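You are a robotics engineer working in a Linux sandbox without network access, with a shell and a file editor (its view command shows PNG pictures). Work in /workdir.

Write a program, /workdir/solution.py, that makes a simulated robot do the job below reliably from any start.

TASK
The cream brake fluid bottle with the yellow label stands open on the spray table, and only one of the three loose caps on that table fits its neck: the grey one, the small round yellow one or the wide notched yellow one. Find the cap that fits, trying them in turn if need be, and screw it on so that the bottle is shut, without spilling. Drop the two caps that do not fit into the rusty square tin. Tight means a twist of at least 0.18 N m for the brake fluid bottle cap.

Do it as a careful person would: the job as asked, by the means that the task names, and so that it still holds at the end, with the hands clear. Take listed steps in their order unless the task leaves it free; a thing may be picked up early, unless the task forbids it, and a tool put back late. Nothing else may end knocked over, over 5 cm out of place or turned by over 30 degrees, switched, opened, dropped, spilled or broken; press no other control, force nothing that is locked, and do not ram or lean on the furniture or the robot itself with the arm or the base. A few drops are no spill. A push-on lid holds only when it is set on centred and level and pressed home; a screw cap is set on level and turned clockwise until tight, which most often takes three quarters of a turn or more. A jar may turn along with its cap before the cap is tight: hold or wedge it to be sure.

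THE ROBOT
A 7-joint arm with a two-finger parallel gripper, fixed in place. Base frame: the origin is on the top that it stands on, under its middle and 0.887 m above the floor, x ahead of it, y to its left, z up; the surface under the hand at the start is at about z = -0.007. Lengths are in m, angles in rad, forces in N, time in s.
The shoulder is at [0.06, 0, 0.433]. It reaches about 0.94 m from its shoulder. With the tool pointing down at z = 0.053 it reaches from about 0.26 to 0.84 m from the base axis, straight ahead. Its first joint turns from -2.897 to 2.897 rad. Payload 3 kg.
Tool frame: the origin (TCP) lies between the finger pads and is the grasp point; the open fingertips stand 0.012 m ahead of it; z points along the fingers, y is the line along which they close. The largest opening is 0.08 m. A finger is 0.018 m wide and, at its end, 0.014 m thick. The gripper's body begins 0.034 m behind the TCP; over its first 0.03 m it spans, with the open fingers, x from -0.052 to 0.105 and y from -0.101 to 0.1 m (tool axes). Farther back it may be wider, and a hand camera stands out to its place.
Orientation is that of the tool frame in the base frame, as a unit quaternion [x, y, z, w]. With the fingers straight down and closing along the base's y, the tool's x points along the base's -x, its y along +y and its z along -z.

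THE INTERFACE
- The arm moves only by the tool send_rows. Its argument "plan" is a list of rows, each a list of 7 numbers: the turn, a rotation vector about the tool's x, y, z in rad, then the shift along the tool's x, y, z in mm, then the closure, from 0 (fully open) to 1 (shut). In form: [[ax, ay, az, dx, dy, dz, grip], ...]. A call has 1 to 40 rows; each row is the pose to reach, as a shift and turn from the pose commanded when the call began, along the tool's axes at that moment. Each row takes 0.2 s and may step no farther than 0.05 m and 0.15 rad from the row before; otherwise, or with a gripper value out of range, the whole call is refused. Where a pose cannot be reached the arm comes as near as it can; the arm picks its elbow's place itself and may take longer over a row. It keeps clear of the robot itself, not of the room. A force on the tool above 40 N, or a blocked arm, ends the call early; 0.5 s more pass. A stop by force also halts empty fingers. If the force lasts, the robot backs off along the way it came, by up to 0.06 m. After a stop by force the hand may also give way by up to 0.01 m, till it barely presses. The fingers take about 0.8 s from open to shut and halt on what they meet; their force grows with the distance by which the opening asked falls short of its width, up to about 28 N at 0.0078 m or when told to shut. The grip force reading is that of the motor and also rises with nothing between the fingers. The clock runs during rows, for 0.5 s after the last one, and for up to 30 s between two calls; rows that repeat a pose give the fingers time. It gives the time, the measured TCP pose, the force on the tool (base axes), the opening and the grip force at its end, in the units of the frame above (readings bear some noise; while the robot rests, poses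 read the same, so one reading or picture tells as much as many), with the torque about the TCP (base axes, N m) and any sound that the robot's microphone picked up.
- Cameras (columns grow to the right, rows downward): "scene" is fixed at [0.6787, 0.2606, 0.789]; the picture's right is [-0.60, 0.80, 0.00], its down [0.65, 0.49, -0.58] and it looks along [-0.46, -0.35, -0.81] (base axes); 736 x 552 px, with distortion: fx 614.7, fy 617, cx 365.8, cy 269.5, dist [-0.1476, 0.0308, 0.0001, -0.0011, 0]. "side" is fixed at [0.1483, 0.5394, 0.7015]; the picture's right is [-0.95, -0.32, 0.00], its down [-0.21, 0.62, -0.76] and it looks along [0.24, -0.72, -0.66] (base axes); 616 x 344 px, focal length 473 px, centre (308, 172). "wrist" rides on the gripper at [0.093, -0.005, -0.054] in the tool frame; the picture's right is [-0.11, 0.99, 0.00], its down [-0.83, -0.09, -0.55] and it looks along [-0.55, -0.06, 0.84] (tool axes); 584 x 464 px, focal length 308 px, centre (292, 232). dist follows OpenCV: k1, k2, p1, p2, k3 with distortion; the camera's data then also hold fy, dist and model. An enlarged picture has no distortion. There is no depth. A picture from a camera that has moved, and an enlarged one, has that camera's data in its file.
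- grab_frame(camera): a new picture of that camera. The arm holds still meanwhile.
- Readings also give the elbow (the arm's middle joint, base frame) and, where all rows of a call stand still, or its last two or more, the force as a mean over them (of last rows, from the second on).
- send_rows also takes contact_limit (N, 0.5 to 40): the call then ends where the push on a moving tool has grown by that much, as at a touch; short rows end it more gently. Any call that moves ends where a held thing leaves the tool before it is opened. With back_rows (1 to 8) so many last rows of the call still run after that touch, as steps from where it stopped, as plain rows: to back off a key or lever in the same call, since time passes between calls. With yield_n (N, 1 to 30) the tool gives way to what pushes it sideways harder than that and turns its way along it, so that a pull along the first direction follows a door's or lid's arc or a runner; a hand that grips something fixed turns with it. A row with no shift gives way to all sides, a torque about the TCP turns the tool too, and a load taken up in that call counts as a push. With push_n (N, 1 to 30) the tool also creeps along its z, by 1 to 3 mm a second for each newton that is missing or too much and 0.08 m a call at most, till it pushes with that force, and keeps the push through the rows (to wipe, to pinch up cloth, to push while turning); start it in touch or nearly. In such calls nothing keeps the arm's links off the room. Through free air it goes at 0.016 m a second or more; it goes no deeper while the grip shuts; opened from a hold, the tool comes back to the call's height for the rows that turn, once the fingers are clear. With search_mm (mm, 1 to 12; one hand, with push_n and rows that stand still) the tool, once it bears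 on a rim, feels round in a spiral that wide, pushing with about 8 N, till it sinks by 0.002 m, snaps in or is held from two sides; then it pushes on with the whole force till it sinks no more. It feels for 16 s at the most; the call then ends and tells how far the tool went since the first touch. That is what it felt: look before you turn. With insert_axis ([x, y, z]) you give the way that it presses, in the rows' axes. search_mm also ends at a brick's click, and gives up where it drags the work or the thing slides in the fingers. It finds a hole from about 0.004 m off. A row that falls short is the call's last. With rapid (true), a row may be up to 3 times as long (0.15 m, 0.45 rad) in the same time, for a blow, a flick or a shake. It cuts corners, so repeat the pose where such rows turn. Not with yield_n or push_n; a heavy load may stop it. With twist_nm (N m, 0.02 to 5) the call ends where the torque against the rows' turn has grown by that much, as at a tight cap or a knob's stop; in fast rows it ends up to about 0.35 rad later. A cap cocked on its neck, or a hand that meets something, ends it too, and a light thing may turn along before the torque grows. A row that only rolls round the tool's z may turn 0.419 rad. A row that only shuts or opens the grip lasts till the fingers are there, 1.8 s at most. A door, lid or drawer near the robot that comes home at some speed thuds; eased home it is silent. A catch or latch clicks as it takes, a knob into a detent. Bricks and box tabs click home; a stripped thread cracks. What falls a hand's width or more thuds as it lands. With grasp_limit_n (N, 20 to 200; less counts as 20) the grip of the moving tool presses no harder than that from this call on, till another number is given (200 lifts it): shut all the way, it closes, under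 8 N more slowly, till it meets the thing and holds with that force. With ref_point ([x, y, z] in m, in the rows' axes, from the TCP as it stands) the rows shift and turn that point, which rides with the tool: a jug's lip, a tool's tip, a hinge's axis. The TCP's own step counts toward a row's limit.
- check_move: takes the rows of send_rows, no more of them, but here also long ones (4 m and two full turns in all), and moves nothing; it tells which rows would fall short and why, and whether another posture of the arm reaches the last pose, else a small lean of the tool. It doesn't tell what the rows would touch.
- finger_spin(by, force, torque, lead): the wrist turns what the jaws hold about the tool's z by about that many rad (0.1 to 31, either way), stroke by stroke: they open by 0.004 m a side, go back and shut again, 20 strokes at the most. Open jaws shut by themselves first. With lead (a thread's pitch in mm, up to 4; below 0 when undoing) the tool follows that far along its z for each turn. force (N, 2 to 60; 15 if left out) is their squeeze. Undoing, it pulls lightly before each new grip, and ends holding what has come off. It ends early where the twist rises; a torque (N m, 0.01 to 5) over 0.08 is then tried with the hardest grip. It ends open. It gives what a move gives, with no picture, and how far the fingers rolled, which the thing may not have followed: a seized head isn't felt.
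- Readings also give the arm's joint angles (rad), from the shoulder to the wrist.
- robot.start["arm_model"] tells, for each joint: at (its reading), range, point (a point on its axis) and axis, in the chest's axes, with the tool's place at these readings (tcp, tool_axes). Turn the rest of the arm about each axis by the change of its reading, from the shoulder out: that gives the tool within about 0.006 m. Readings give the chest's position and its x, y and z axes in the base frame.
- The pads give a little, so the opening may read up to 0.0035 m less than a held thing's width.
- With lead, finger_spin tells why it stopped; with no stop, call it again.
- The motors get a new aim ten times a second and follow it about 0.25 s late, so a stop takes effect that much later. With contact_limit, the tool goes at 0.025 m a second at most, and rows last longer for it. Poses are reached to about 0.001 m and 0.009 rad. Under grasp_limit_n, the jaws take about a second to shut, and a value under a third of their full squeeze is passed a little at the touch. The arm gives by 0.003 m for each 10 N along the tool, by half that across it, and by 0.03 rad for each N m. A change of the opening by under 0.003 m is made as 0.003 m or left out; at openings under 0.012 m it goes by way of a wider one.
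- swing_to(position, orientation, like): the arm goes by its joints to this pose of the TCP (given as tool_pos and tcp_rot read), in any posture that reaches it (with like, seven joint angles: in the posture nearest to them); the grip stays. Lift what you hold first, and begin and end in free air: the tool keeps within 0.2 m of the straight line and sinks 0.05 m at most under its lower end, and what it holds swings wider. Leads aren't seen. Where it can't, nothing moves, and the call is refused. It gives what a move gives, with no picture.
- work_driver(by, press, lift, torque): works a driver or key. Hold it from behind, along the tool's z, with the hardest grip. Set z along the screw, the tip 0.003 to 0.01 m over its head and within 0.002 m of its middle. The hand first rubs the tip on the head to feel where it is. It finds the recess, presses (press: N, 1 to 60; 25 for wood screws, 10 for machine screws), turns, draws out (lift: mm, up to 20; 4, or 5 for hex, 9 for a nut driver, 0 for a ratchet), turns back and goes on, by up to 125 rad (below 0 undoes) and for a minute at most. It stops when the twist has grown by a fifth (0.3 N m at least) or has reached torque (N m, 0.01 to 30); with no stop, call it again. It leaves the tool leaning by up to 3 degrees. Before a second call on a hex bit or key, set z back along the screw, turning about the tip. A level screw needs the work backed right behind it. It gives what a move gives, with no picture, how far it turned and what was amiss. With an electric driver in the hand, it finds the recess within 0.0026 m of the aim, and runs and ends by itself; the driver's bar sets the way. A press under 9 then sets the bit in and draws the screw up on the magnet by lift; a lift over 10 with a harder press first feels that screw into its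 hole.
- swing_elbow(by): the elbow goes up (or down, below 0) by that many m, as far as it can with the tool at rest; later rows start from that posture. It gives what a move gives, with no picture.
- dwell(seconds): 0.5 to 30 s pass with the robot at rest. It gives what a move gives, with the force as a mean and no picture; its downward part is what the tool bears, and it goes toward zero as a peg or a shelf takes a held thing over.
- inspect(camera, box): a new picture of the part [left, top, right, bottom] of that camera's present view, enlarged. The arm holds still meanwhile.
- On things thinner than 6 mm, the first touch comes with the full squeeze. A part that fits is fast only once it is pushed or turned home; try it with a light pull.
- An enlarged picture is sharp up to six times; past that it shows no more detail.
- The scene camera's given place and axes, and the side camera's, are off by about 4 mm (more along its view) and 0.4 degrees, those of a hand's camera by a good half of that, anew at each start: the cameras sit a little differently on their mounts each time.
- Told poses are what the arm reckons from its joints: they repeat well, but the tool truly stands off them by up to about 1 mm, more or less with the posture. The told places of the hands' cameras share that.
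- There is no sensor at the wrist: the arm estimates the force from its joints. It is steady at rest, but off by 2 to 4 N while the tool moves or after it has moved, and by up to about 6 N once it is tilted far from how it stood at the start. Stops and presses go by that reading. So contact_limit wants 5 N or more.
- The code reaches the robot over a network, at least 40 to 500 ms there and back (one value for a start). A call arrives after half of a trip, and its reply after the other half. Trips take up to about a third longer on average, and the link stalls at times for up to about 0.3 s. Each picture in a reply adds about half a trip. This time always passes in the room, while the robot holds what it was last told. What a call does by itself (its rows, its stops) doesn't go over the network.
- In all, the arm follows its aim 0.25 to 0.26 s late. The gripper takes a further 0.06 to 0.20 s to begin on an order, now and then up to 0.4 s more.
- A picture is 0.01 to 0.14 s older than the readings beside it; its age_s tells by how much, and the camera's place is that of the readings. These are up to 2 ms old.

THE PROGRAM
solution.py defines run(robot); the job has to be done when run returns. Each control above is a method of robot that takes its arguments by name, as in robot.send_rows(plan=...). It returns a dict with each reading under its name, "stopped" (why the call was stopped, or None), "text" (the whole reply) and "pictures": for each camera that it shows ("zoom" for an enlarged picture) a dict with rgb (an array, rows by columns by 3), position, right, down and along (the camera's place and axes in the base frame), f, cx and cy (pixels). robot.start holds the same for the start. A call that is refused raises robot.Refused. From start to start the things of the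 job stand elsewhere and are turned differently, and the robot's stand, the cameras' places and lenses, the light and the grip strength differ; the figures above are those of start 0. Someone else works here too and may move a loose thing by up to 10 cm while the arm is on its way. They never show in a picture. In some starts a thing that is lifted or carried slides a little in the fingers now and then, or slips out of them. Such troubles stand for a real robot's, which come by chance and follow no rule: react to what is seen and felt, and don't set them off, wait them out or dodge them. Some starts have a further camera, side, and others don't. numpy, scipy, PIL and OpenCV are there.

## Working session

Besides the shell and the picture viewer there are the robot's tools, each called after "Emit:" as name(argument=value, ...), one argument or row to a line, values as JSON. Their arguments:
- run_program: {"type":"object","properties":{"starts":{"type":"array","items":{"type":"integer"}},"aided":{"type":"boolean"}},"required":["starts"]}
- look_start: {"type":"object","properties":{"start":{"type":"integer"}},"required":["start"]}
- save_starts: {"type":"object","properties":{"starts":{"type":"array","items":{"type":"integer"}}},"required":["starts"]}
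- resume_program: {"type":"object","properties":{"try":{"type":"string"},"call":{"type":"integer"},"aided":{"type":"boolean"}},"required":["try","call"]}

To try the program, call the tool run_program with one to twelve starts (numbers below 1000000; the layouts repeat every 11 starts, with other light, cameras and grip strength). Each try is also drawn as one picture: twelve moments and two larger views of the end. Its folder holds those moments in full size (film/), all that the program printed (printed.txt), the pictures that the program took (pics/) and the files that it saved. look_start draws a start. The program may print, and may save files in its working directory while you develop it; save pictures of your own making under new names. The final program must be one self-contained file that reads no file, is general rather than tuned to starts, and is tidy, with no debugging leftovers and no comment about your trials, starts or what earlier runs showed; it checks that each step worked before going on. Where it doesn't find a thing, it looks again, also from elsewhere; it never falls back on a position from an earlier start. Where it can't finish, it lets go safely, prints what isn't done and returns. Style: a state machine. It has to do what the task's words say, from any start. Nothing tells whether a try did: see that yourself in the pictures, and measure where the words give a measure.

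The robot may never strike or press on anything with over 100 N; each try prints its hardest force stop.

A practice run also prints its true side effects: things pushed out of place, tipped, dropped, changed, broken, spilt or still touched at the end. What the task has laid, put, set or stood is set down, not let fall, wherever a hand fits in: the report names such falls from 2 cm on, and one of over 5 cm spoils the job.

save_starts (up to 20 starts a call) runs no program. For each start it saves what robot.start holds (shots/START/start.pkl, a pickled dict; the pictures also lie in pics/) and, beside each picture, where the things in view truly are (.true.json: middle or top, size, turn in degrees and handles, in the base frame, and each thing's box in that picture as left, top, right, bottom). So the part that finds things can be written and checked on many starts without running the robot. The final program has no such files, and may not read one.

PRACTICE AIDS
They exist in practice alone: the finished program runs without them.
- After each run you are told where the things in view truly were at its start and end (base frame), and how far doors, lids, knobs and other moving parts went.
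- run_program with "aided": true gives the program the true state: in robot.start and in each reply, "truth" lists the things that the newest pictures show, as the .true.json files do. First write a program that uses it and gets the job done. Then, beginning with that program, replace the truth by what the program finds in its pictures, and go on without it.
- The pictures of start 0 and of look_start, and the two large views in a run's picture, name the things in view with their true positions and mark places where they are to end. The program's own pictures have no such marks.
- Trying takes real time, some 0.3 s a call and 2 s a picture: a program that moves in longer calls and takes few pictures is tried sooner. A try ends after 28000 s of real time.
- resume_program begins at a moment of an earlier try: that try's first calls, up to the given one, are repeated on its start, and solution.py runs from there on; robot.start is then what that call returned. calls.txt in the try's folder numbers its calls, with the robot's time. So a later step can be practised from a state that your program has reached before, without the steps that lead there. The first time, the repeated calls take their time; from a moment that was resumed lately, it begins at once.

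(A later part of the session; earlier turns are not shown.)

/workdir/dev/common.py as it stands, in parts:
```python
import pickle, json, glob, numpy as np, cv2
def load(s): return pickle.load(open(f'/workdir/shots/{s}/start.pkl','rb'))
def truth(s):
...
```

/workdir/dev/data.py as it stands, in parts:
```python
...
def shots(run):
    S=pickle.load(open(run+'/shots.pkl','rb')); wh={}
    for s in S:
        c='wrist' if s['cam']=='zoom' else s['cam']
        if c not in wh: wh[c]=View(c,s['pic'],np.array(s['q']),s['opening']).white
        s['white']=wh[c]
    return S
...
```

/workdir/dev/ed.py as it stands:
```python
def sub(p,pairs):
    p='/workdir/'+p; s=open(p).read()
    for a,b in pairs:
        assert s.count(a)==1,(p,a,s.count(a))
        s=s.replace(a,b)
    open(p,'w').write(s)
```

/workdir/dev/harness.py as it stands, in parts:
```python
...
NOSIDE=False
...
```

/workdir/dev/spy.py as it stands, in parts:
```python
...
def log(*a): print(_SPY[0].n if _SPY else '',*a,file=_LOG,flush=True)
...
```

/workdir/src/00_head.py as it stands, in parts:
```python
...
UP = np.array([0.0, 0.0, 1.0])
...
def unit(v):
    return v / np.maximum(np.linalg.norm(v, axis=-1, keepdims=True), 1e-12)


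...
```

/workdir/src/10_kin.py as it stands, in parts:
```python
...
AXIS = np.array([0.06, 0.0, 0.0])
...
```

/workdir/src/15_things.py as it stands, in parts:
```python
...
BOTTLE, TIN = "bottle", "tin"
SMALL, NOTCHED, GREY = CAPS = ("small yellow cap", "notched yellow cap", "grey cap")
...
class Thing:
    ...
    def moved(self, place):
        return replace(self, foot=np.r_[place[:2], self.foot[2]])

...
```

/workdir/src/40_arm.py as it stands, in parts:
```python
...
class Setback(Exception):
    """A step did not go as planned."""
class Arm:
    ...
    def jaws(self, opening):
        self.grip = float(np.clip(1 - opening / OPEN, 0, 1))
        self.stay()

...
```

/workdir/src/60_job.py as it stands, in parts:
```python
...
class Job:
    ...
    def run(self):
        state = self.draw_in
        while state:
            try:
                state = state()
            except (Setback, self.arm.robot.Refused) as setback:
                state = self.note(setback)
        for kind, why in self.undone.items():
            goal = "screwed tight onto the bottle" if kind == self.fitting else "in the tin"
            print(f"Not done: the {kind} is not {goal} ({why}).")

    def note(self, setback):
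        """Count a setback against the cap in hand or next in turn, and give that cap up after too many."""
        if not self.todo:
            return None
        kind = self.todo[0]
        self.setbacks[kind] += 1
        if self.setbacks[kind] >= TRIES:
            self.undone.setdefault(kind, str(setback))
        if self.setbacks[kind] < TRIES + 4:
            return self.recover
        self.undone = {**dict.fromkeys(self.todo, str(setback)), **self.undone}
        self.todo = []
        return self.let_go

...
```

```bash
cd /workdir; cat src/22_find.py src/30_world.py src/40_arm.py
```

```text
# ---------------------------------------------------------------- finding things by their outlines

RAGGED = {TIN: 0.0015, NOTCHED: 0.001}      # how far a rolled or notched rim strays from its plain outline


def contrast(kind):
    """The mix of tones that rises outward across the outline of this kind of thing."""
    return np.array((0, 1, 0.5) if kind == GREY else (0, 0, -1) if kind in CAPS else (1, 0, 0), np.float32)


def votes(view, kind, points, normals, margin):
    """From -1 to 1 for each point of an outline: how well the tones of the top and of its background suit a kind."""
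    tops = points * (1, 1, 0) + points[..., 2].max(initial=-1) * UP
    inner, outer = view.at(tops - margin * normals), view.at(points + margin * normals)
    rise = (outer - inner) @ contrast(kind)
    if kind == GREY:
        suits = ramp(rise, 0.0, 0.13) * ramp(np.abs(inner[..., RED]), 0.17, 0.09)
    elif kind in CAPS:
        suits = ramp(rise, 0.06, 0.3) * ramp(rise / np.maximum(inner[..., YELLOW], 0.01), 0.2, 0.5)
    else:
        suits = ramp(rise, -0.04, 0.4) * (ramp(inner[..., RED], -0.04, 0.08) if kind == TIN else 1)
    return 2 * suits - 1


def candidates(views, like, reach):
    """The likeliest places over the table, within reach of its foot, for a thing like this one."""
    kind, middle = like.kind, like.foot
    step, margin = {TIN: (0.008, 0.01), BOTTLE: (0.004, 0.004)}.get(kind, (0.004, 0.006))
    feet = grid(middle, reach, step)
    free = ndimage.uniform_filter(table_share(views, feet), round(0.3 / step)) > 0.15
    free &= stand_gap(feet + min(like.height, 0.08) * UP) > like.radius / 2
    free &= (np.linalg.norm(feet - middle, axis=-1) < reach) & (feet[..., 0] > POST[0])
    yaws = np.radians(np.arange(0, 90, 15 if kind == TIN else 90))
    total, weight = np.zeros((2, len(yaws), *free.shape))
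    for view, (layer, yaw) in itertools.product(views, enumerate(yaws)):
        points, normals = replace(like, foot=feet[free], yaw=yaw).outline(view.place, 16)
        cast = votes(view, kind, points, normals, margin)
        if kind == BOTTLE:      # its cream shoulder is, like the grey cap, less red than the table
            cast = np.hstack([cast, 0.4 + 0.6 * votes(view, GREY, points + 0.02 * normals - 0.045 * UP, normals, 0.012)])
        maps = np.zeros((2, *free.shape))
        maps[:, free] = np.nan_to_num(cast).mean(axis=1), np.isfinite(cast).mean(axis=1)
        leeway = 2 * round(0.004 * (1 + (not view.on_hand) + (kind not in CAPS)) / step) + 1
        maps = ndimage.maximum_filter(maps, (1, leeway, leeway)) * (1.0 if view.on_hand else 0.6)
        total[layer] += maps[0]
        weight[layer] += maps[1]
    chance = np.where(free, ndimage.uniform_filter(total / (weight + 0.7), (1, 3, 3)), -1)
    found, least = [], max(0.12, 0.6 * chance.max())
    while len(found) < 3 and chance.max() > least:
        layer, row, column = np.unravel_index(chance.argmax(), chance.shape)
        found.append((chance.max(), replace(like, foot=feet[row, column], yaw=yaws[layer])))
        chance[:, np.linalg.norm(feet - feet[row, column], axis=-1) < 8 * step] = -1
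    return found


def sight(view, thing, reach):
    """Seek a thing's outline within reach of where it should be: for each of its points the edge found, or NaN."""
    points, normals = thing.outline(view.place, 96)
    margin = min(0.3 * thing.radius, 0.008)
    shifts = grid(np.zeros(3), reach, margin / 3)
    cast = np.dstack([votes(view, thing.kind, points[::2] + shifts[..., None, :], normals[::2], part * margin)
                      for part in (0.3, 0.6, 1)])
    scores = ndimage.gaussian_filter(seen_mean(cast, -1, 0.3 * cast.shape[-1]), 0.6)
    best = np.unravel_index(np.argmax(scores - 0.1 * dot(shifts, shifts) / reach ** 2), scores.shape)
    offsets = np.linspace(-margin, margin, 81)
    lines = (points + shifts[best])[:, None] + offsets[:, None] * normals[:, None]
    slopes = ndimage.gaussian_filter(view.at(lines) @ contrast(thing.kind), (1.5, 6) if thing.kind == GREY else (0.6, 2.5),
                                     order=(0, 1), mode=("wrap", "nearest"), truncate=2.5)
    steepest = np.nan_to_num(slopes * (1 - 0.5 * (offsets / margin) ** 2), nan=-1).argmax(axis=1)
    edges = lines[np.arange(len(lines)), steepest]
    suits = np.fmax(*(votes(view, thing.kind, edges, normals, part * margin) for part in (0.25, 0.7))) > -0.1
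    return np.where((suits & np.isfinite(slopes[:, 28:-28]).all(axis=1))[:, None], edges, np.nan)


def adjust(guess, thing, sightings, doubts):
    """Robust least squares: bring a thing's outline onto the edges seen, letting the cameras sit off a little.

    doubts tell how far the foot's x, y, z, the radius, the height and the yaw may lie from the guess.
    Gives the thing, for each camera by how much it sits off, and for each sighting the share of edges that agree.
    """
    cameras = {view.camera: view.doubts for view, _ in sightings}
    spread = np.concatenate([doubts, *cameras.values()])
    rows, misses = [], []
    for view, edges in sightings:
        points, normals = thing.outline(view.place, len(edges))
        across = unit(np.cross(edges - view.place, np.cross(UP, normals)))
        on_top = points[:, 2] > thing.foot[2]
        pixel = np.linalg.norm(thing.top - view.place) / view.focal[0]
        across /= (0.6 * pixel + np.where(on_top, RAGGED.get(thing.kind, 0.0001), 0.001))[:, None]
        own = np.c_[across, dot(across, normals), across[:, 2] * on_top, dot(across, np.cross(UP, points - thing.foot))]
        mount = np.c_[-across @ view.holder, np.cross(across, points - view.place) @ view.holder]
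        rows.append(np.hstack([own] + [mount * (camera == view.camera) for camera in cameras]) * spread)
        misses.append(dot(across, edges - points) + own @ (thing.measures - guess.measures))
    shown = np.isfinite(misses)
    rows, misses = np.array(rows)[shown], np.array(misses)[shown]
    change = np.zeros(len(spread))
    for scale in np.geomspace(30, 1, 12):
        weights = 0.1 / (1 + ((misses - rows @ change) / scale) ** 2)
        change = np.linalg.solve(rows.T * weights @ rows + np.eye(len(spread)), rows.T * weights @ misses)
    agree = np.zeros(shown.shape)
    agree[shown] = np.abs(misses - rows @ change) < 2
    measures, *mounts = (change * spread).reshape(-1, 6)
    measures += guess.measures
    thing = replace(guess, foot=measures[:3], radius=measures[3], height=measures[4], yaw=measures[5])
    return thing, dict(zip(cameras, mounts)), agree.mean(axis=1)


def measure(views, guess, reach, doubt_xy=0.03):
    """Fit a thing to the pictures.

    Gives how many whole outlines' worth of edges agree, the thing, and by how much the hand's camera sits off.
    """
    doubts = (doubt_xy, doubt_xy, guess.doubt_z, guess.doubt_size * guess.radius, guess.doubt_size * guess.height, 0.2)
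    thing = guess
    for _ in range(2):
        sightings = [(view, sight(view, thing, reach * (1 if view.on_hand else 1.5))) for view in views]
        thing, mounts, agree = adjust(guess, thing, sightings, doubts)
    measure.info=(np.round([np.isfinite(e[:,0]).mean() for _,e in sightings],2),agree.round(2))
    return np.sum(agree ** 2), thing, mounts.get("wrist")


def find(views, like, reach):
    """Search the pictures for a thing like this one. Gives how sure the best find is, and the thing."""
    best = 0.0, like
    for chance, guess in candidates(views, like, reach):
        sure, thing, _ = measure(views, guess, 0.012)
        best = max(best, (chance * sure, thing), key=lambda pair: pair[0])
    return best

# ---------------------------------------------------------------- free space and plans

OPEN = 0.08
TRAVEL_HEIGHT, LOOKOUT_HEIGHT = 0.215, 0.42


class World:
    """What is known of the table and all that stands on it."""

    def __init__(self):
        self.level = 0.0
        self.borders = []
        self.things = {}
        self.bumps = []         # places where the hand met something unseen
        self.bare = self.clutter = np.zeros((0, 3))

    def gaps(self, points, without=None):
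        """Distance of points from the robot's stand, the room and the things, less what each of them needs."""
        gaps = [stand_gap(points) - 0.002]
        height = points[..., 2] - self.level
        for normal, distance in self.borders[:1]:       # the wall, which may carry ducts and shelves higher up
            gaps.append(distance - points @ normal - np.interp(height, (0.38, 0.45, 0.68, 0.75), (0.025, 0.065, 0.065, 0.175)))
        for normal, distance in self.borders[1:]:       # furniture beside the table
            gaps.append(np.maximum(distance - 0.025 - points @ normal, height - 0.45))
        for bump in self.bumps:
            gaps.append(np.linalg.norm(points - bump, axis=-1) - 0.04)
        for kind, thing in self.things.items():
            if kind != without:
                gaps.append(thing.gap(points) - {BOTTLE: 0.01, TIN: 0.006}.get(kind, 0.002))
        return np.minimum.reduce(gaps)

    def clutter_gap(self, points):
        """Distance of points from the low things that are no part of the job."""
        if not len(self.clutter):
            return np.ones(points.shape[:-1])
        level_gap = cKDTree(self.clutter[:, :2]).query(points[..., :2], distance_upper_bound=0.1)[0]
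        return np.maximum(np.minimum(level_gap, 0.1) - 0.003, points[..., 2] - self.level - 0.038)

    def clearance(self, q, opening, without=None):
        """Least room about the whole arm at postures q; below zero where it meets something or a joint's end."""
        q = np.atleast_2d(q)
        shape = arm_shape(opening)
        link, radius = shape[:, 0], shape[:, 4]
        centres = ball_centres(q, shape)
        body, far = link < 2, link > 3
        around = (self.gaps(centres[:, ~body], without) - radius[~body]).min(axis=1)
        far &= radius > 0.0055
        apart = np.linalg.norm(centres[:, body, None] - centres[:, None, far], axis=-1)
        own = (apart - radius[body, None] - radius[far]).min(axis=(1, 2)) - 0.015
        low = (centres[..., 2] - radius).min(axis=1) < self.level - 0.002
        strained = np.any((q < JOINT_LOW - 0.02) | (q > JOINT_HIGH + 0.02), axis=1) | (q[:, 5] > 2.1)
        return np.where(low | strained, -1.0, np.minimum(around, own))


def awkwardness(q, q_now):
    """Cost of a posture: the way there, a dropped elbow, a twisted forearm, joints near their ends."""
    slack = np.minimum(q - JOINT_LOW, JOINT_HIGH - q).min(axis=-1)
    way = np.abs(q - q_now) @ (0.3, 0.3, 0.3, 0.2, 0.2, 0.2, 0.05)
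    droop = np.sin(q[..., 1]) * np.sin(q[..., 2])
    return way + 3 * droop ** 2 + 0.15 * q[..., 2] ** 2 + 0.1 * q[..., 4] ** 2 + 2 * ramp(slack, 0.15, 0.0)


def trace(q, poses):
    """The postures (steps, n, 7) that the arm takes from q along straight ways through these poses."""
    path = np.atleast_2d(q)[None]
    for place, axes in poses:
        origins, frames = link_frames(path[-1, 0])
        way = max(np.linalg.norm(place - origins[0, 6]) / 0.015, np.linalg.norm(rotvec(axes @ frames[0, 6].T)) / 0.12)
        path = np.concatenate([path, follow(path[-1], place, axes, int(way) + 1)])
    return path


def entry_posture(world, q_now, poses, opening, without=None):
    """The cost and the best posture at the first pose from which the arm gets through all of them."""
    q = postures(*poses[-1])
    q = q[np.abs(q[:, 2]) < 1.7]
    q = q[world.clearance(q, opening, without) > 0] if len(q) else q
    if not len(q):
        return np.inf, None
    path = trace(q[::len(q) // 24 + 1], poses[-2::-1])
    room = world.clearance(path.reshape(-1, 7), opening, without).reshape(path.shape[:2])
    slack = np.minimum(path - JOINT_LOW, JOINT_HIGH - path).min(axis=(0, 2))
    jerk = np.abs(np.diff(path, axis=0, prepend=path[:1])).max(axis=(0, 2))
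    cost = (awkwardness(path, q_now) + ramp(room, 0.03, 0)).mean(axis=0) + 3 * jerk + 0.4 * path[-1, :, 4] ** 2
    cost[(room.min(axis=0) <= 0) | (slack < 0.02) | (jerk > 0.35)] = np.inf
    return cost.min(), path[-1, cost.argmin()]


def joint_route(world, start, goal, opening, shun=None):
    """Postures to swing through from start to goal, clear of all; shun is a thing not to carry a cap over."""
    def fault(route):
        q = np.vstack([np.linspace(a, b, int(np.abs(b - a).max() / 0.06) + 2) for a, b in zip(route, route[1:])])
        room = world.clearance(q, opening)
        tool = link_frames(q)[0][:, 6]
        lack = min(0.025, 0.8 * room[0], 0.8 * room[-1], room[0] - 0.001) - room.min()
        dip = min(tool[0, 2], tool[-1, 2], world.level + TRAVEL_HEIGHT) - 0.015 - tool[:, 2].min()
        beside = shun.gap(tool * (1, 1, 0) + shun.foot[2] * UP) if shun else np.ones(1)
        return max(lack, dip, 0), min(0.03, beside[0], beside[-1]) - min(0.03, beside.min())

    best = np.linspace(start, goal, 5)[[0, 1, 3, 4]]
    least = fault(best)
    if not any(least):
        return [goal]
    dice = np.random.default_rng(0)
    for spread in np.tile((0.06, 0.12, 0.25), 50):
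        route = best.copy()
        route[1:3] += (dice.normal(0, spread, 7) + dice.normal(0, spread / 2, (2, 7))) * (0.5, 1, 0.5, 1, 0.5, 1, 1)
        best, least = min((best, least), (route, fault(route)), key=lambda pair: pair[1])
        if not any(least):
            break
    return best[1:] if least[0] < 0.012 else None


@dataclass
class Grasp:
    """A way to a cap: down from high to hover, where the camera sees it, and on until the fingers flank it."""
    axes: np.ndarray
    offset: np.ndarray      # of the TCP from the cap's foot
    back: np.ndarray        # from the grasp to the hover pose
    rise: np.ndarray        # from the hover pose to the high one
    opening: float
    lean: float
    entry: np.ndarray = None

    def poses(self, cap):
        place = cap.foot + self.offset
        return [(place + self.back + self.rise, self.axes), (place + self.back, self.axes), (place, self.axes)]


def fingertip_drop(lean):
    """How far the fingers reach down below the TCP."""
    return 0.012 * np.cos(lean) + 0.009 * np.abs(np.sin(lean))


def hand_room(world, cap, places, axes, opening):
    """Room about the hand alone at these poses: from what it must not touch, and from the clutter."""
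    hand = arm_shape(opening)
    hand = hand[hand[:, 0] == 6]
    centres = places[..., None, :] + np.einsum("...ij,bj->...bi", axes, hand[:, 1:4])
    return ((world.gaps(centres, cap.kind) - hand[:, 4]).min(axis=-1),
            (world.clutter_gap(centres) - hand[:, 4]).min(axis=-1))


def grasps(world, q_now, cap, upright=False):
    """The grasps that the arm can make on a cap, the best first.

    In a tight spot the hand leans about the line of its fingers, or pinches the cap short of its middle.
    """
    opening = min(OPEN, 2 * max(cap.radius, ROUGH_SIZE[cap.kind][0]) + 0.016)
    leans = np.radians([0] if upright else range(-30, 55, 5))
    side, lean, short = np.array(list(itertools.product(
        np.radians(np.arange(0, 360, 7.5)), leans, [0] if upright else [0, 0.004, 0.009, 0.014, 0.019]))).T
    axes = turn(heading(side - np.pi / 2) * lean[:, None]) @ turn(np.outer(side, UP)) @ hand_down(0.0)
    offset = np.outer(fingertip_drop(lean) + np.where(np.abs(lean) < 0.3, 0.0025, 0.001), UP)
    offset -= heading(side) * (short * np.sign(lean))[:, None]
    room, tidy = hand_room(world, cap, cap.foot + offset, axes, opening)
    outward = unit((cap.foot - SHOULDER) * (1, 1, 0))
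    cost = (1.5 * np.abs(lean) + 0.3 * (lean != 0) + 200 * short + 3 * (short > 0.005) + 2 * ramp(room, 0.015, 0)
            + 0.5 * ramp(room, 0.05, 0) + 3 * ramp(tidy, 0.006, -0.004) + 0.1 * heading(side) @ outward)
    for index in [i for i in np.argsort(cost) if room[i] > 0][:150]:
        away = -heading(side[index]) * np.sign(lean[index])
        for back in (-axes[index][:, 2], unit(UP + 2 * away), UP)[:3 if lean[index] else 1]:
            options = []
            for out in (0.0, 0.05, 0.1, 0.15):
                rise = (TRAVEL_HEIGHT - offset[index, 2] - 0.06 * back[2]) * UP + out * outward
                grasp = Grasp(axes[index], offset[index], 0.06 * back, rise, opening, lean[index])
                high, hover, low = (place for place, _ in grasp.poses(cap))
                way = np.vstack([np.linspace(low, hover, 8), np.linspace(hover, high, 12)])
                if hand_room(world, cap, way, grasp.axes, opening)[0].min() >= min(0.6 * room[index], 0.008):
                    strain, grasp.entry = entry_posture(world, q_now, grasp.poses(cap), opening, cap.kind)
                    options.append((strain + 5 * out, out, grasp))
            if options and np.isfinite(min(options)[0]):
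                yield min(options)[2]
                break


def station(world, q_now, top, bottom, opening, without, spans=(0.0,), axes=hand_down(0.0)):
    """How the hand can come straight down from top to bottom and there turn clockwise by one of the spans.

    Gives the posture at the top, the tool's axes (these, turned about the vertical) and the first span with room.
    """
    for span in spans:
        options = []
        for side in np.radians(np.arange(0, 360, 15)):
            turned = [turn(UP * (side - angle)) @ axes for angle in np.unique([0, span / 2, span])]
            poses = [(top, turned[0])] + [(bottom, each) for each in turned]
            strain, entry = entry_posture(world, q_now, poses, opening, without)
            options.append((strain, side, entry, turned[0]))
        if np.isfinite(min(options)[0]):
            return *min(options)[2:], span
    raise Setback(f"there is no room for the hand over the {without}")


def lookout(world, q_now, bearing):
    """A posture from which the hand's camera overlooks the table at this bearing, or None."""
    for reach, lean in ((0.38, 0.35), (0.35, 0.26), (0.31, 0.1), (0.25, 0.0)):
        place = AXIS + reach * heading(bearing) + LOOKOUT_HEIGHT * UP
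        strain, q = entry_posture(world, q_now, [(place, hand_down(bearing, lean, bearing + np.pi))], OPEN)
        if np.isfinite(strain) and World().clearance(q, OPEN)[0] > 0.02:
            return q
    return None

# ---------------------------------------------------------------- the robot

GIVE = np.array([0.00015, 0.00015, 0.0003])     # of the upright hand, in m for each N


class Setback(Exception):
    """A step did not go as planned."""


class Arm:
    """The robot's calls, with its newest readings."""

    def __init__(self, robot):
        self.robot = robot
        self.grip = 0.0
        self.whites = {}
        self.mount = None
        self.take(robot.start)
        self.first_views = {camera: self.view(camera, picture) for camera, picture in robot.start["pictures"].items()}
        self.first_place, self.first_axes = self.place, self.axes

    def take(self, reply):
        """Note a reply's readings; False if the call was stopped."""
        self.q = np.array(reply["joint angles"], float)
        self.place = np.array(reply["tool_pos"], float)
        self.axes = Rotation.from_quat(reply["tcp_rot"]).as_matrix()
        self.opening = reply["opening"]
        self.force = np.array(reply.get("mean force", reply["force"]), float)
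        self.twist = reply["wrist_torque"][2]
        return not reply["stopped"]

    @property
    def upright(self):
        return hand_down(np.arctan2(self.axes[1, 0], self.axes[0, 0]))

    def send(self, rows, **options):
        """Rows are turns and shifts (m) along the tool's axes."""
        plan = [[*(np.asarray(row) * (1, 1, 1, 1000, 1000, 1000)).tolist(), self.grip] for row in rows]
        return self.take(self.robot.send_rows(plan=plan, **options))

    def go(self, place, axes=None, pace=0.025, **options):
        """Go straight to a pose; False if something stopped the tool."""
        spin = np.zeros(3) if axes is None else rotvec(self.axes.T @ axes)
        shift = (place - self.place) @ self.axes
        count = min(int(max(np.linalg.norm(shift) / pace, np.linalg.norm(spin) / 0.14)) + 1, 40)
        return self.send(np.linspace(np.zeros(6), np.r_[spin, shift], count + 1)[1:], **options)

    def reach(self, place, axes=None, **options):
        if not self.go(place, axes, **options) or np.linalg.norm(place - self.place) > 0.008:
            raise Setback("the hand did not get where it was sent")

    def roll(self, angle, **options):
        count = int(abs(angle) / 0.3) + 1
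        return self.send([(0, 0, angle * (k + 1) / count, 0, 0, 0) for k in range(count)], **options)

    def stay(self, count=1, **options):
        return self.send(np.zeros((count, 6)), **options)

    def jaws(self, opening):
        self.grip = float(np.clip(1 - opening / OPEN, 0, 1))
        self.stay()

    def bear(self, force, anchor, roll=0.0):
        """Roll the upright hand while easing it toward this downward force and, near the anchor, out of side loads."""
        shift = 0.4 * GIVE * (self.force - force * UP) + 0.08 * (anchor - self.place) * (1, 1, 0)
        spin = 0.7 * rotvec(self.axes.T @ self.upright) + (0, 0, roll)
        rows = np.linspace(np.zeros(6), np.r_[spin, shift @ self.axes], int(np.linalg.norm(spin) / 0.12) + 2)[1:]
        return self.send(np.vstack([rows, rows[[-1] * 3]]))

    def swing(self, goal):
        """Go to a posture by the joints, or, where that is refused, in rows along the same way; False if stopped."""
        pieces = int(np.max(np.abs(goal - self.q) * (1, 1.5, 1, 1.5, 1, 1, 0.3))) + 1
        stages = np.linspace(self.q, goal, pieces + 1)
        for before, q in zip(stages, stages[1:]):
            origins, frames = link_frames(np.linspace(before, q, 4)[1:])
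            quaternion = Rotation.from_matrix(frames[-1, 6]).as_quat()
            try:
                free = self.take(self.robot.swing_to(position=origins[-1, 6].tolist(), orientation=quaternion.tolist(),
                                                     like=q.tolist()))
            except self.robot.Refused:
                free = all(self.go(place, axes, contact_limit=15) for place, axes in zip(origins[:, 6], frames[:, 6]))
            if not free:
                return False
        return True

    def view(self, camera, picture):
        mount = self.mount if camera == "wrist" else None
        view = View(camera, picture, self.q, self.opening, self.whites.get(camera), mount)
        self.whites[camera] = view.white
        return view

    def look(self, camera="wrist"):
        return self.view(camera, self.robot.grab_frame(camera=camera)["pictures"][camera])

    def look_from_afar(self):
        return [self.look(camera) for camera in self.first_views if camera != "wrist"]

    def look_closer(self, point):
        """The hand camera's enlarged picture of what lies about this point."""
        view = self.first_views["wrist"]
        around = (point - self.place) @ self.axes + CUBE * (0.028, 0.028, 0.008)
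        pixels = view.project(self.first_place + around @ self.first_axes.T).clip(0, view.rgb.shape[1::-1])
        box = np.r_[pixels.min(axis=0), pixels.max(axis=0)].round().astype(int).tolist()
        return self.view("wrist", self.robot.inspect(camera="wrist", box=box)["pictures"]["zoom"])
```

```bash
cd /workdir; cat build dev/spy.py dev/harness.py dev/lg; ls runs/033_start30; cat runs/033_start30/printed.txt; dev/lg 033_start30 | grep -B6 -A3 note
```

```text
#!/bin/bash
cd /workdir
if [ "$1" = final ]; then cat src/*.py | grep -vE '^\s*(log\(|\w+\.info ?=)' > solution.py
else cat src/*.py dev/spy.py dev/harness.py $@ > solution.py; fi
python3 -c "import ast;ast.parse(open('/workdir/solution.py').read())" && wc -l solution.py

import pickle, time
_LOG=open('log.txt','w')
def log(*a): print(_SPY[0].n if _SPY else '',*a,file=_LOG,flush=True)
_SPY=[]; _F=open('force.txt','w')
Thing.__repr__=lambda t:'<%s %s>'%(t.kind[:5],np.round(t.measures*(1000,1000,1000,1000,1000,57.3),1))
np.set_printoptions(precision=4,suppress=True,linewidth=200)
NAMES={'brake fluid bottle':BOTTLE,'rusty brush tin':TIN,'brake fluid bottle cap':SMALL,'oil filler cap':NOTCHED,'reservoir cap':GREY}
class Spy:
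    def __init__(s,robot):
        _SPY.append(s); s.job=None; s._r=robot; s.start=robot.start; s.Refused=robot.Refused; s.T={}; s.shots=[]; s.tag='start'; s.last=robot.start; s.n=0; s.note(robot.start)
    def note(s,r):
        if 'tool_pos' in r: s.last=r
        for t in r.get('truth',[]): 
            o=s.T.get(t['name'])
            if o and np.linalg.norm(np.array(o['centre'])-t['centre'])>0.004 and t['centre'][2]<0.09 and s.last['opening']>0.056: log('   MOVED',t['name'],o['centre'],t['centre'],t.get('tilt'),'at',s.tag)
            s.T[t['name']]=t
        for k,p in r.get('pictures',{}).items():
            s.shots.append(dict(n=s.n,tag=s.tag,cam=k,pic=p,q=s.last['joint angles'],opening=s.last['opening'],place=s.last['tool_pos'],rot=s.last['tcp_rot'],T=dict(s.T),mount=None if not s.job or s.job.arm.mount is None else s.job.arm.mount.copy()))
    def __getattr__(s,name):
        def call(**kw):
            s.n+=1
            r=getattr(s._r,name)(**kw); s.note(r)
            if r['stopped'] or 'sound' in r['text'] or 'reach' in r['text']: log('   call',s.n,name,[l for l in r['text'].split('\n') if l.startswith('stopped') or 'sound' in l or 'reach' in l][:3], r.get('tool_pos'))
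            if s.tag[:5] in ('screw','tight') and name=='send_rows': _F.write('%d %s %s %s %s %s\n'%(s.n,r['tool_pos'],r['force'],r.get('mean force'),r['wrist_torque'],np.round(kw['plan'][-1],3).tolist())); _F.flush()
            if name=='swing_to' and np.abs(np.array(kw['like'])-r['joint angles']).max()>0.3: log('   swing off',np.array(kw['like']),r['joint angles'])
            return r
        return call


def run(robot):
    if NOSIDE: robot.start['pictures'].pop('side',None)
    spy=Spy(robot); job=spy.job=Job(spy)
    def wrap(name):
        f=getattr(job,name)
        def g(*a):
            spy.tag=name+' '+(job.todo[0] if job.todo else '')
            log('==',spy.tag,*a,'t=%.0f'%spy.last['clock'])
            if name=='note': print('setback:',*a)
            return f(*a)
        setattr(job,name,g)
    for n in 'draw_in survey gauge pick put_down seat take_hold screw tighten drop recover let_go note'.split(): wrap(n)
    HOOK(job,spy)
    try: job.run()
    finally:
        log('END t=%.0f'%spy.last['clock'],job.undone); pickle.dump(spy.shots,open('shots.pkl','wb'))
NOSIDE=False
def HOOK(job,spy): pass
#!/bin/bash
sed -E 's/(lookout [-0-9.]+) .*/\1/; s/: the force on the tool changed by as much as was asked; the commanded pose now lies on the row.s line, as far along as the tool got/ (touch)/; s/\(array.*//; s/ \(the readings are from after the stop\); the commanded pose is now the measured one//' /workdir/runs/$1/log.txt | grep -v lookout | cut -c1-200
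calls.txt
film
film.png
force.txt
log.txt
pics
printed.txt
shots.pkl
solution.py
setback: the hand did not get where it was sent
230 closed 0.0502 [-2.4813 -0.5506 21.3571]
233 == drop grey cap t=308
239 watch tin 0.28 14.6
239 watch bottle 1.21 8.2
240 confirm 0.59 <tin [262.7 347.7  -6.2  60.9 125.1   7.6]>
242    call 242 send_rows ['stopped in row 3: the held thing left the tool; the commanded pose is now the measured one'] [0.2629, 0.3469, 0.1113]
242 == note grey cap the hand did not get where it was sent t=318
242 == recover grey cap t=318
246 == survey  t=323
259 found 2.0 7 tin 2.72 <tin [262.3 347.1  -6.2  59.5 123.    9.1]>
```

```bash
cd /workdir; for r in runs/033*; do n=$(basename $r); echo "--- $n"; dev/lg $n | grep -E "call |note|END" | grep -v "(touch)" | cut -c1-170; done
```

```text
--- 033_start22
146    call 146 send_rows ['stopped in row 2: the force on the tool passed its limit at 41 N'] [0.39, -0.054, 0.1435]
204    call 204 send_rows ['stopped in row 3: the held thing left the tool; the commanded pose is now the measured one'] [0.3963, 0.1311, 0.0621]
204 == note notched yellow cap the hand did not get where it was sent t=308
295 END t=460 {}
--- 033_start27
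187 == note notched yellow cap the notched yellow cap is not where it was t=255
268 END t=372 {}
--- 033_start28
143    call 143 send_rows ['stopped in row 4: the force on the tool passed its limit at 44 N'] [0.3375, -0.1455, 0.1434]
255 END t=366 {}
--- 033_start29
227 == note notched yellow cap the tin has been moved t=281
307 END t=403 {}
--- 033_start30
151    call 151 send_rows ['stopped in row 4: the force on the tool passed its limit at 47 N'] [0.094, 0.316, 0.1435]
155    call 155 send_rows ['stopped in row 4: the force on the tool passed its limit at 51 N'] [0.0938, 0.3162, 0.1435]
242    call 242 send_rows ['stopped in row 3: the held thing left the tool; the commanded pose is now the measured one'] [0.2629, 0.3469, 0.1113]
242 == note grey cap the hand did not get where it was sent t=318
259 END t=344 {}
--- 033_start32
254 END t=323 {}
--- 033_start33
257 END t=357 {}
--- 033_start34
191 == note notched yellow cap the notched yellow cap is not where it was t=248
226    call 226 swing_to ['stopped: the held thing left the tool; the commanded pose is now the measured one'] [0.199, 0.3535, 0.213]
227 == note notched yellow cap the cap slipped out of the fingers t=329
311 END t=452 {}
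--- 033_start35
63    call 63 send_rows ["out of reach, approached as far as the arm can: row 1 (row 1: the arm can't take that pose from this posture; short by 0.012 m and 0.122 rad)"] 
260 END t=383 {}
--- 033_start36
267 END t=440 {}
--- 033_start37
245 END t=358 {}
--- 033_start49
185 == note notched yellow cap the notched yellow cap is not where it was t=230
218    call 218 swing_to ['stopped: the held thing left the tool; the commanded pose is now the measured one'] [0.352, 0.1294, 0.2023]
219 == note notched yellow cap the cap slipped out of the fingers t=289
273 END t=371 {}
```

```bash
cd /workdir; cat dev/ang.py; ls runs/033_start22 runs/033_start22/film
```

```text
import pickle,sys,numpy as np
def ang(run):
    S=pickle.load(open(run+'/shots.pkl','rb'))
    C,B='brake fluid bottle cap','brake fluid bottle'
    a=[s for s in S if s['tag'].startswith('seat')]; b=[s for s in S if s['tag'].startswith('tighten')]
    if not a or not b: return None
    a,b=a[-1]['T'],b[-1]['T']
    return 'turn %.0f  bottle turned %.0f shift %.1f  cap top-over-bottle %.1f -> %.1f tilt %s'%((a[C]['yaw']-a[B]['yaw']-b[C]['yaw']+b[B]['yaw'])%360,(a[B]['yaw']-b[B]['yaw'])%360,1000*np.linalg.norm(np.subtract(a[B]['centre'],b[B]['centre'])),1000*(a[C]['centre'][2]-a[B]['centre'][2]),1000*(b[C]['centre'][2]-b[B]['centre'][2]),b[C].get('tilt'))
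if __name__=='__main__':
    for r in sys.argv[1:]: print(r,ang(r))
runs/033_start22:
calls.txt
film
film.png
force.txt
log.txt
pics
printed.txt
shots.pkl
solution.py

runs/033_start22/film:
00_0s.png
01_32s.png
02_78s.png
03_101s.png
04_120s.png
05_171s.png
06_211s.png
07_294s.png
08_333s.png
09_370s.png
10_460s.png
11_461s.png
```

View /workdir/runs/033_start22/film.png

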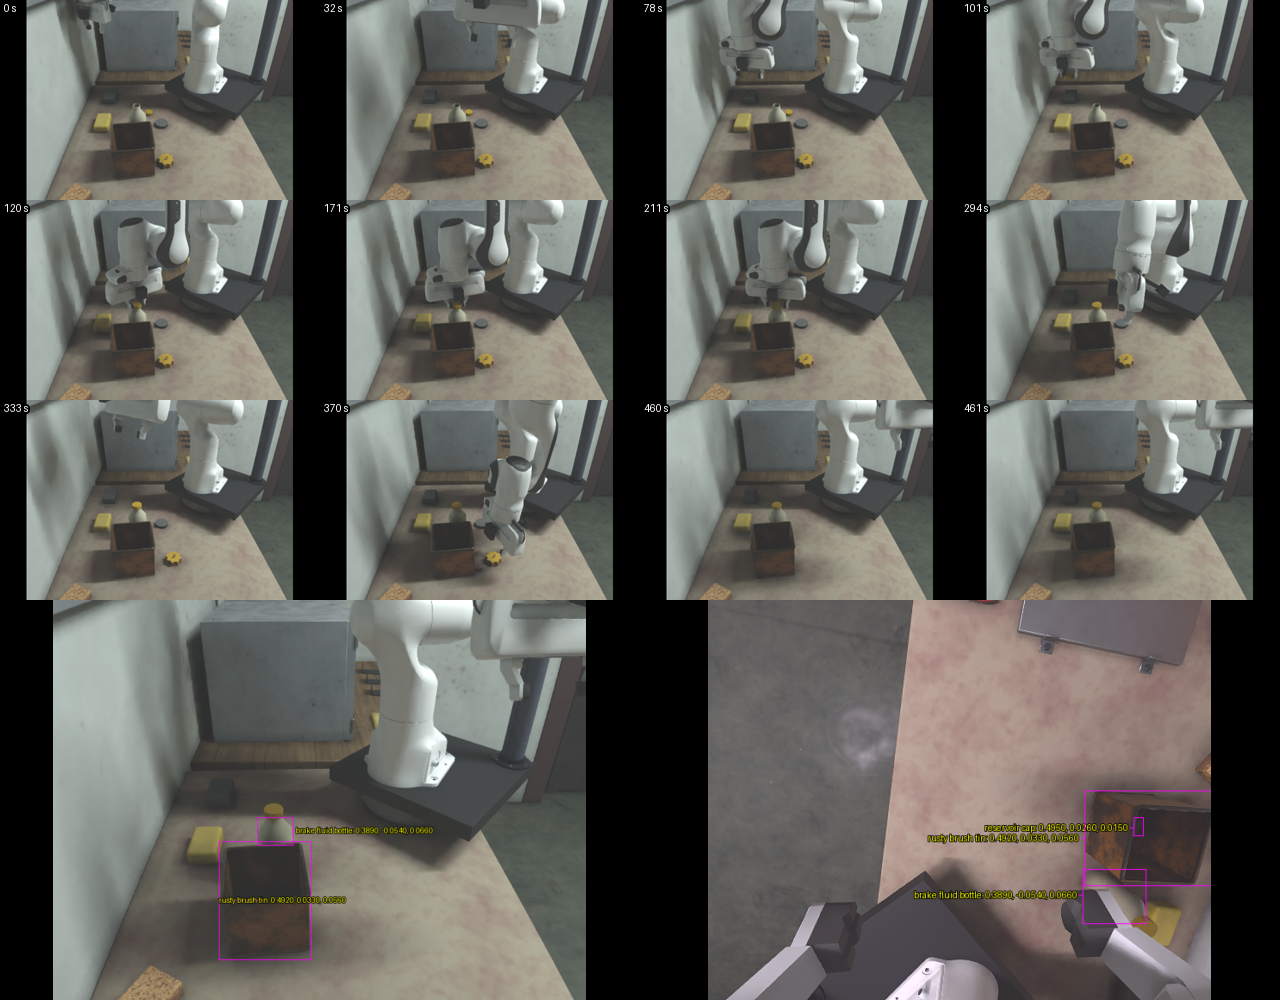

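View /workdir/runs/033_start34/film.png

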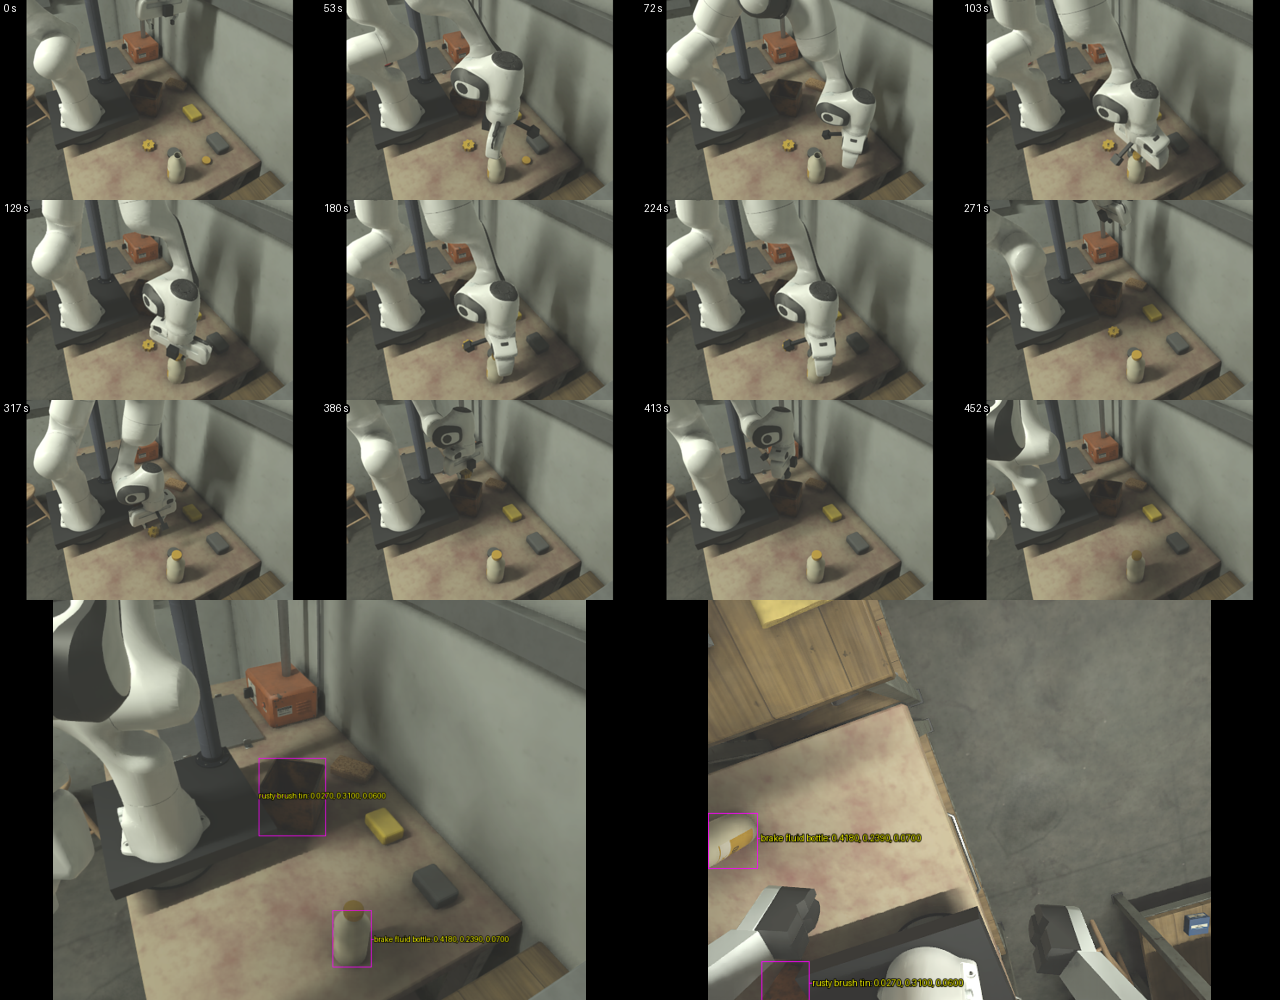

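```bash
cd /workdir; cat > dev/end.py <<'E'
import pickle,sys,numpy as np
for r in sys.argv[1:]:
    S=pickle.load(open(r+'/shots.pkl','rb')); T=S[-1]['T']
    tin=np.array(T['rusty brush tin']['centre'])
    print(r,[(n[:5],np.round(1000*(np.array(T[n]['centre'])-tin)).astype(int).tolist()) for n in ('oil filler cap','reservoir cap')])
E
python3 dev/end.py runs/033*; dev/lg 033_start35 | sed -n 25,50p
```

```text
runs/033_start22 [('oil f', [4, 23, -51]), ('reser', [3, -7, -41])]
runs/033_start27 [('oil f', [18, 9, -51]), ('reser', [-27, -5, -43])]
runs/033_start28 [('oil f', [-3, 4, -51]), ('reser', [-26, -39, -35])]
runs/033_start29 [('oil f', [-6, -4, -51]), ('reser', [-40, -17, -35])]
runs/033_start30 [('oil f', [-19, -18, -50]), ('reser', [21, 15, -53])]
runs/033_start32 [('oil f', [26, -27, -34]), ('reser', [34, 7, -36])]
runs/033_start33 [('oil f', [0, 5, -51]), ('reser', [50, -6, -34])]
runs/033_start34 [('oil f', [-1, 7, -50]), ('reser', [2, -18, -39])]
runs/033_start35 [('oil f', [0, -7, -34]), ('reser', [-15, 32, -34])]
runs/033_start36 [('oil f', [-3, 0, -50]), ('reser', [28, 12, -41])]
runs/033_start37 [('oil f', [0, -4, -51]), ('reser', [4, 48, -40])]
runs/033_start49 [('oil f', [9, 13, -51]), ('reser', [-23, -34, -35])]
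44 close_in 1.00 <small [  27.  -347.4   -0.8   16.5   13.2   -0. ]> 
46 close_in 1.98 <small [  26.8 -349.8   -4.3   17.    13.2   -0. ]> 
48 close_in 2.96 <small [  26.8 -349.2   -3.6   16.9   13.3   -0. ]> 
50    call 50 send_rows ["stopped in row 14 (touch)"] [0.0268, -0.3498, 0.0121]
50 touch False error 3.7 level 0.1 [ 0.5 -0.7  0.4]
53 closed 0.033 [ 0.4163  0.1171 14.8008]
56 == seat small yellow cap t=87
63    call 63 send_rows ["out of reach, approached as far as the arm can: row 1 (row 1: the arm can't take that pose from this posture; short by 0.012 m and 0.122 rad)"] [0.2571, -0.3121, 0.227]
68 watch tin 0.78 9.6
68 watch bottle 1.63 0.6
69 confirm 1.00 <bottl [ 190.3 -229.6    0.1   11.3  145.4    0. ]>
73 inhand 0.18 [ 0.4163  0.     14.8008] [ 0.4377 -0.1237 14.5707]
76    call 76 send_rows ["stopped in row 15 (touch)"] [0.1905, -0.2299, 0.1531]
78 inhand 0.32 [ 0.4163  0.     14.5707] [ 0.416  -0.0106 14.1546]
78 peck 0.88 <bottl [ 190.4 -230.1    0.1   11.3  145.5    0. ]> [0. 0. 0.] at [ 0.2008 -0.12    6.6456]
78 == screw small yellow cap t=123
113 == tighten small yellow cap t=184
179 twists [0.03 0.1  0.18 0.29 0.26 0.26] idle -0.075 0.070
188 shut 1.00 <small [ 192.1 -228.3  134.9   16.8   13.3   -0. ]>
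189 == pick notched yellow cap t=283
189 grasp 0.0 [0.     0.     0.0145] [-0.2399 -0.0617  0.1034  2.8478  0.0183  0.3551 -0.023 ]
194 watch tin 1.24 9.5
194 watch bottle 1.26 9.6
199 watch tin 1.03 10.9
199 watch bottle 1.26 9.4
200 confirm 0.88 <notch [368.9 -43.7   0.1  23.4  19.4   0. ]>
```

```bash
cd /workdir; cat dev/ed.py; python3 - <<'E'
import sys; sys.path.insert(0,'dev')
from ed import sub
sub('src/60_job.py',[("""                state = self.note(setback)
""","""                state = None if state == self.let_go else self.note(setback)
"""),("""        if not self.todo:
            return None
        kind = self.todo[0]
        self.setbacks""","""        if not self.todo:
            return self.let_go
        kind = self.todo[0]
        self.setbacks""")])
sub('src/40_arm.py',[("""        return not reply["stopped"]
""","""        self.stopped = reply["stopped"]
        return not self.stopped
"""),("""raise Setback("the hand did not get where it was sent")""","""raise Setback(self.stopped or "the hand did not get where it was sent")""")])
import pickle
print([s for s in range(60) if 'side' not in pickle.load(open(f'shots/{s}/start.pkl','rb'))['pictures']])
print({tuple(pickle.load(open(f'shots/{s}/start.pkl','rb'))['tool_pos']):s for s in range(38,60)})
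E
```

```text
def sub(p,pairs):
    p='/workdir/'+p; s=open(p).read()
    for a,b in pairs:
        assert s.count(a)==1,(p,a,s.count(a))
        s=s.replace(a,b)
    open(p,'w').write(s)
[]
{(0.368, 0.161, 0.4021): 38, (0.3177, -0.2818, 0.3413): 39, (0.4798, 0.0723, 0.3512): 40, (0.006, 0.4788, 0.3731): 41, (0.3722, 0.3417, 0.3844): 42, (0.4325, -0.0324, 0.3785): 43, (0.3117, -0.267, 0.4058): 44, (0.4815, 0.0587, 0.3532): 45, (0.4439, -0.1542, 0.4155): 46, (0.2477, 0.3784, 0.3802): 47, (0.0902, 0.4462, 0.3904): 48, (0.3994, -0.2755, 0.3351): 49, (0.4768, 0.1737, 0.361): 50, (0.4731, -0.0172, 0.4073): 51, (0.4599, 0.1551, 0.4255): 52, (0.4554, 0.15, 0.3396): 53, (0.4228, -0.2094, 0.3588): 54, (0.4522, -0.1746, 0.3714): 55, (0.0769, 0.448, 0.3474): 56, (0.4648, -0.1525, 0.3638): 57, (0.4977, 0.2344, 0.3485): 58, (0.4808, 0.0651, 0.3695): 59}
```

```bash
cd /workdir; cat > dev/inj.py <<'E'

_K={(0.368, 0.161, 0.4021): 38, (0.3177, -0.2818, 0.3413): 39, (0.4798, 0.0723, 0.3512): 40, (0.006, 0.4788, 0.3731): 41, (0.3722, 0.3417, 0.3844): 42, (0.4325, -0.0324, 0.3785): 43, (0.3117, -0.267, 0.4058): 44, (0.4815, 0.0587, 0.3532): 45, (0.4439, -0.1542, 0.4155): 46, (0.2477, 0.3784, 0.3802): 47, (0.0902, 0.4462, 0.3904): 48, (0.3994, -0.2755, 0.3351): 49, (0.4768, 0.1737, 0.361): 50, (0.4731, -0.0172, 0.4073): 51, (0.4599, 0.1551, 0.4255): 52, (0.4554, 0.15, 0.3396): 53, (0.4228, -0.2094, 0.3588): 54, (0.4522, -0.1746, 0.3714): 55, (0.0769, 0.448, 0.3474): 56, (0.4648, -0.1525, 0.3638): 57, (0.4977, 0.2344, 0.3485): 58, (0.4808, 0.0651, 0.3695): 59}
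PLAN={38:'noside',39:'putdown',40:'lowslip',41:'highslip',42:'bottle',43:'cap',45:'notin',46:'noway',47:'nogrey',48:'noside',50:'overslip',51:'noside'}
_run=run
def run(robot):
    global NOSIDE,FAULT
    FAULT=PLAN.get(_K.get(tuple(robot.start['tool_pos'])))
    print('fault',FAULT); NOSIDE=FAULT=='noside'
    _run(robot)
def HOOK(job,spy):
    arm=job.arm
    def once(obj,name,cond,before=None,instead=None,times=1):
        f=getattr(obj,name); left=[times]
        def g(*a,**k):
            if left[0] and cond(*a):
                left[0]-=1; log('INJECT',name)
                if instead: return instead(*a)
                before()
            return f(*a,**k)
        setattr(obj,name,g)
    def slip():
        arm.jaws(arm.opening+0.005); arm.jaws(0)
    def fail(*a): raise Setback('injected')
    def shift(kind,d):
        def f(): job.world.things[kind]=job.world.things[kind].moved(job.world.things[kind].foot+d*unit(np.cross(UP,job.world.things[kind].foot-AXIS)))
        return f
    if FAULT=='putdown': once(job,'sits_well',lambda:True,instead=lambda:False)
    if FAULT=='lowslip': once(arm,'reach',lambda p,*a:job.hang is not None and p[2]>0.15,before=slip)
    if FAULT=='highslip': once(job,'travel',lambda *a:job.hang is not None,before=slip)
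    if FAULT=='overslip': once(job,'sits_well',lambda *a:True,before=slip)
    if FAULT=='bottle': once(job,'go_over',lambda *a:job.hang is not None,before=shift(BOTTLE,0.06))
    if FAULT=='cap': once(job,'pick',lambda *a:True,before=shift(SMALL,0.07))
    if FAULT=='notin': once(job,'confirm',lambda t:t.kind==TIN and job.todo[0]==NOTCHED,instead=fail,times=99)
    if FAULT=='noway': once(job,'travel',lambda *a:job.hang is not None,instead=fail,times=99)
    if FAULT=='nogrey':
        f=job.identify; job.identify=lambda *a:{k:v for k,v in f(*a).items() if k!=GREY}
E
./build dev/inj.py
```

```text
1431 solution.py
```

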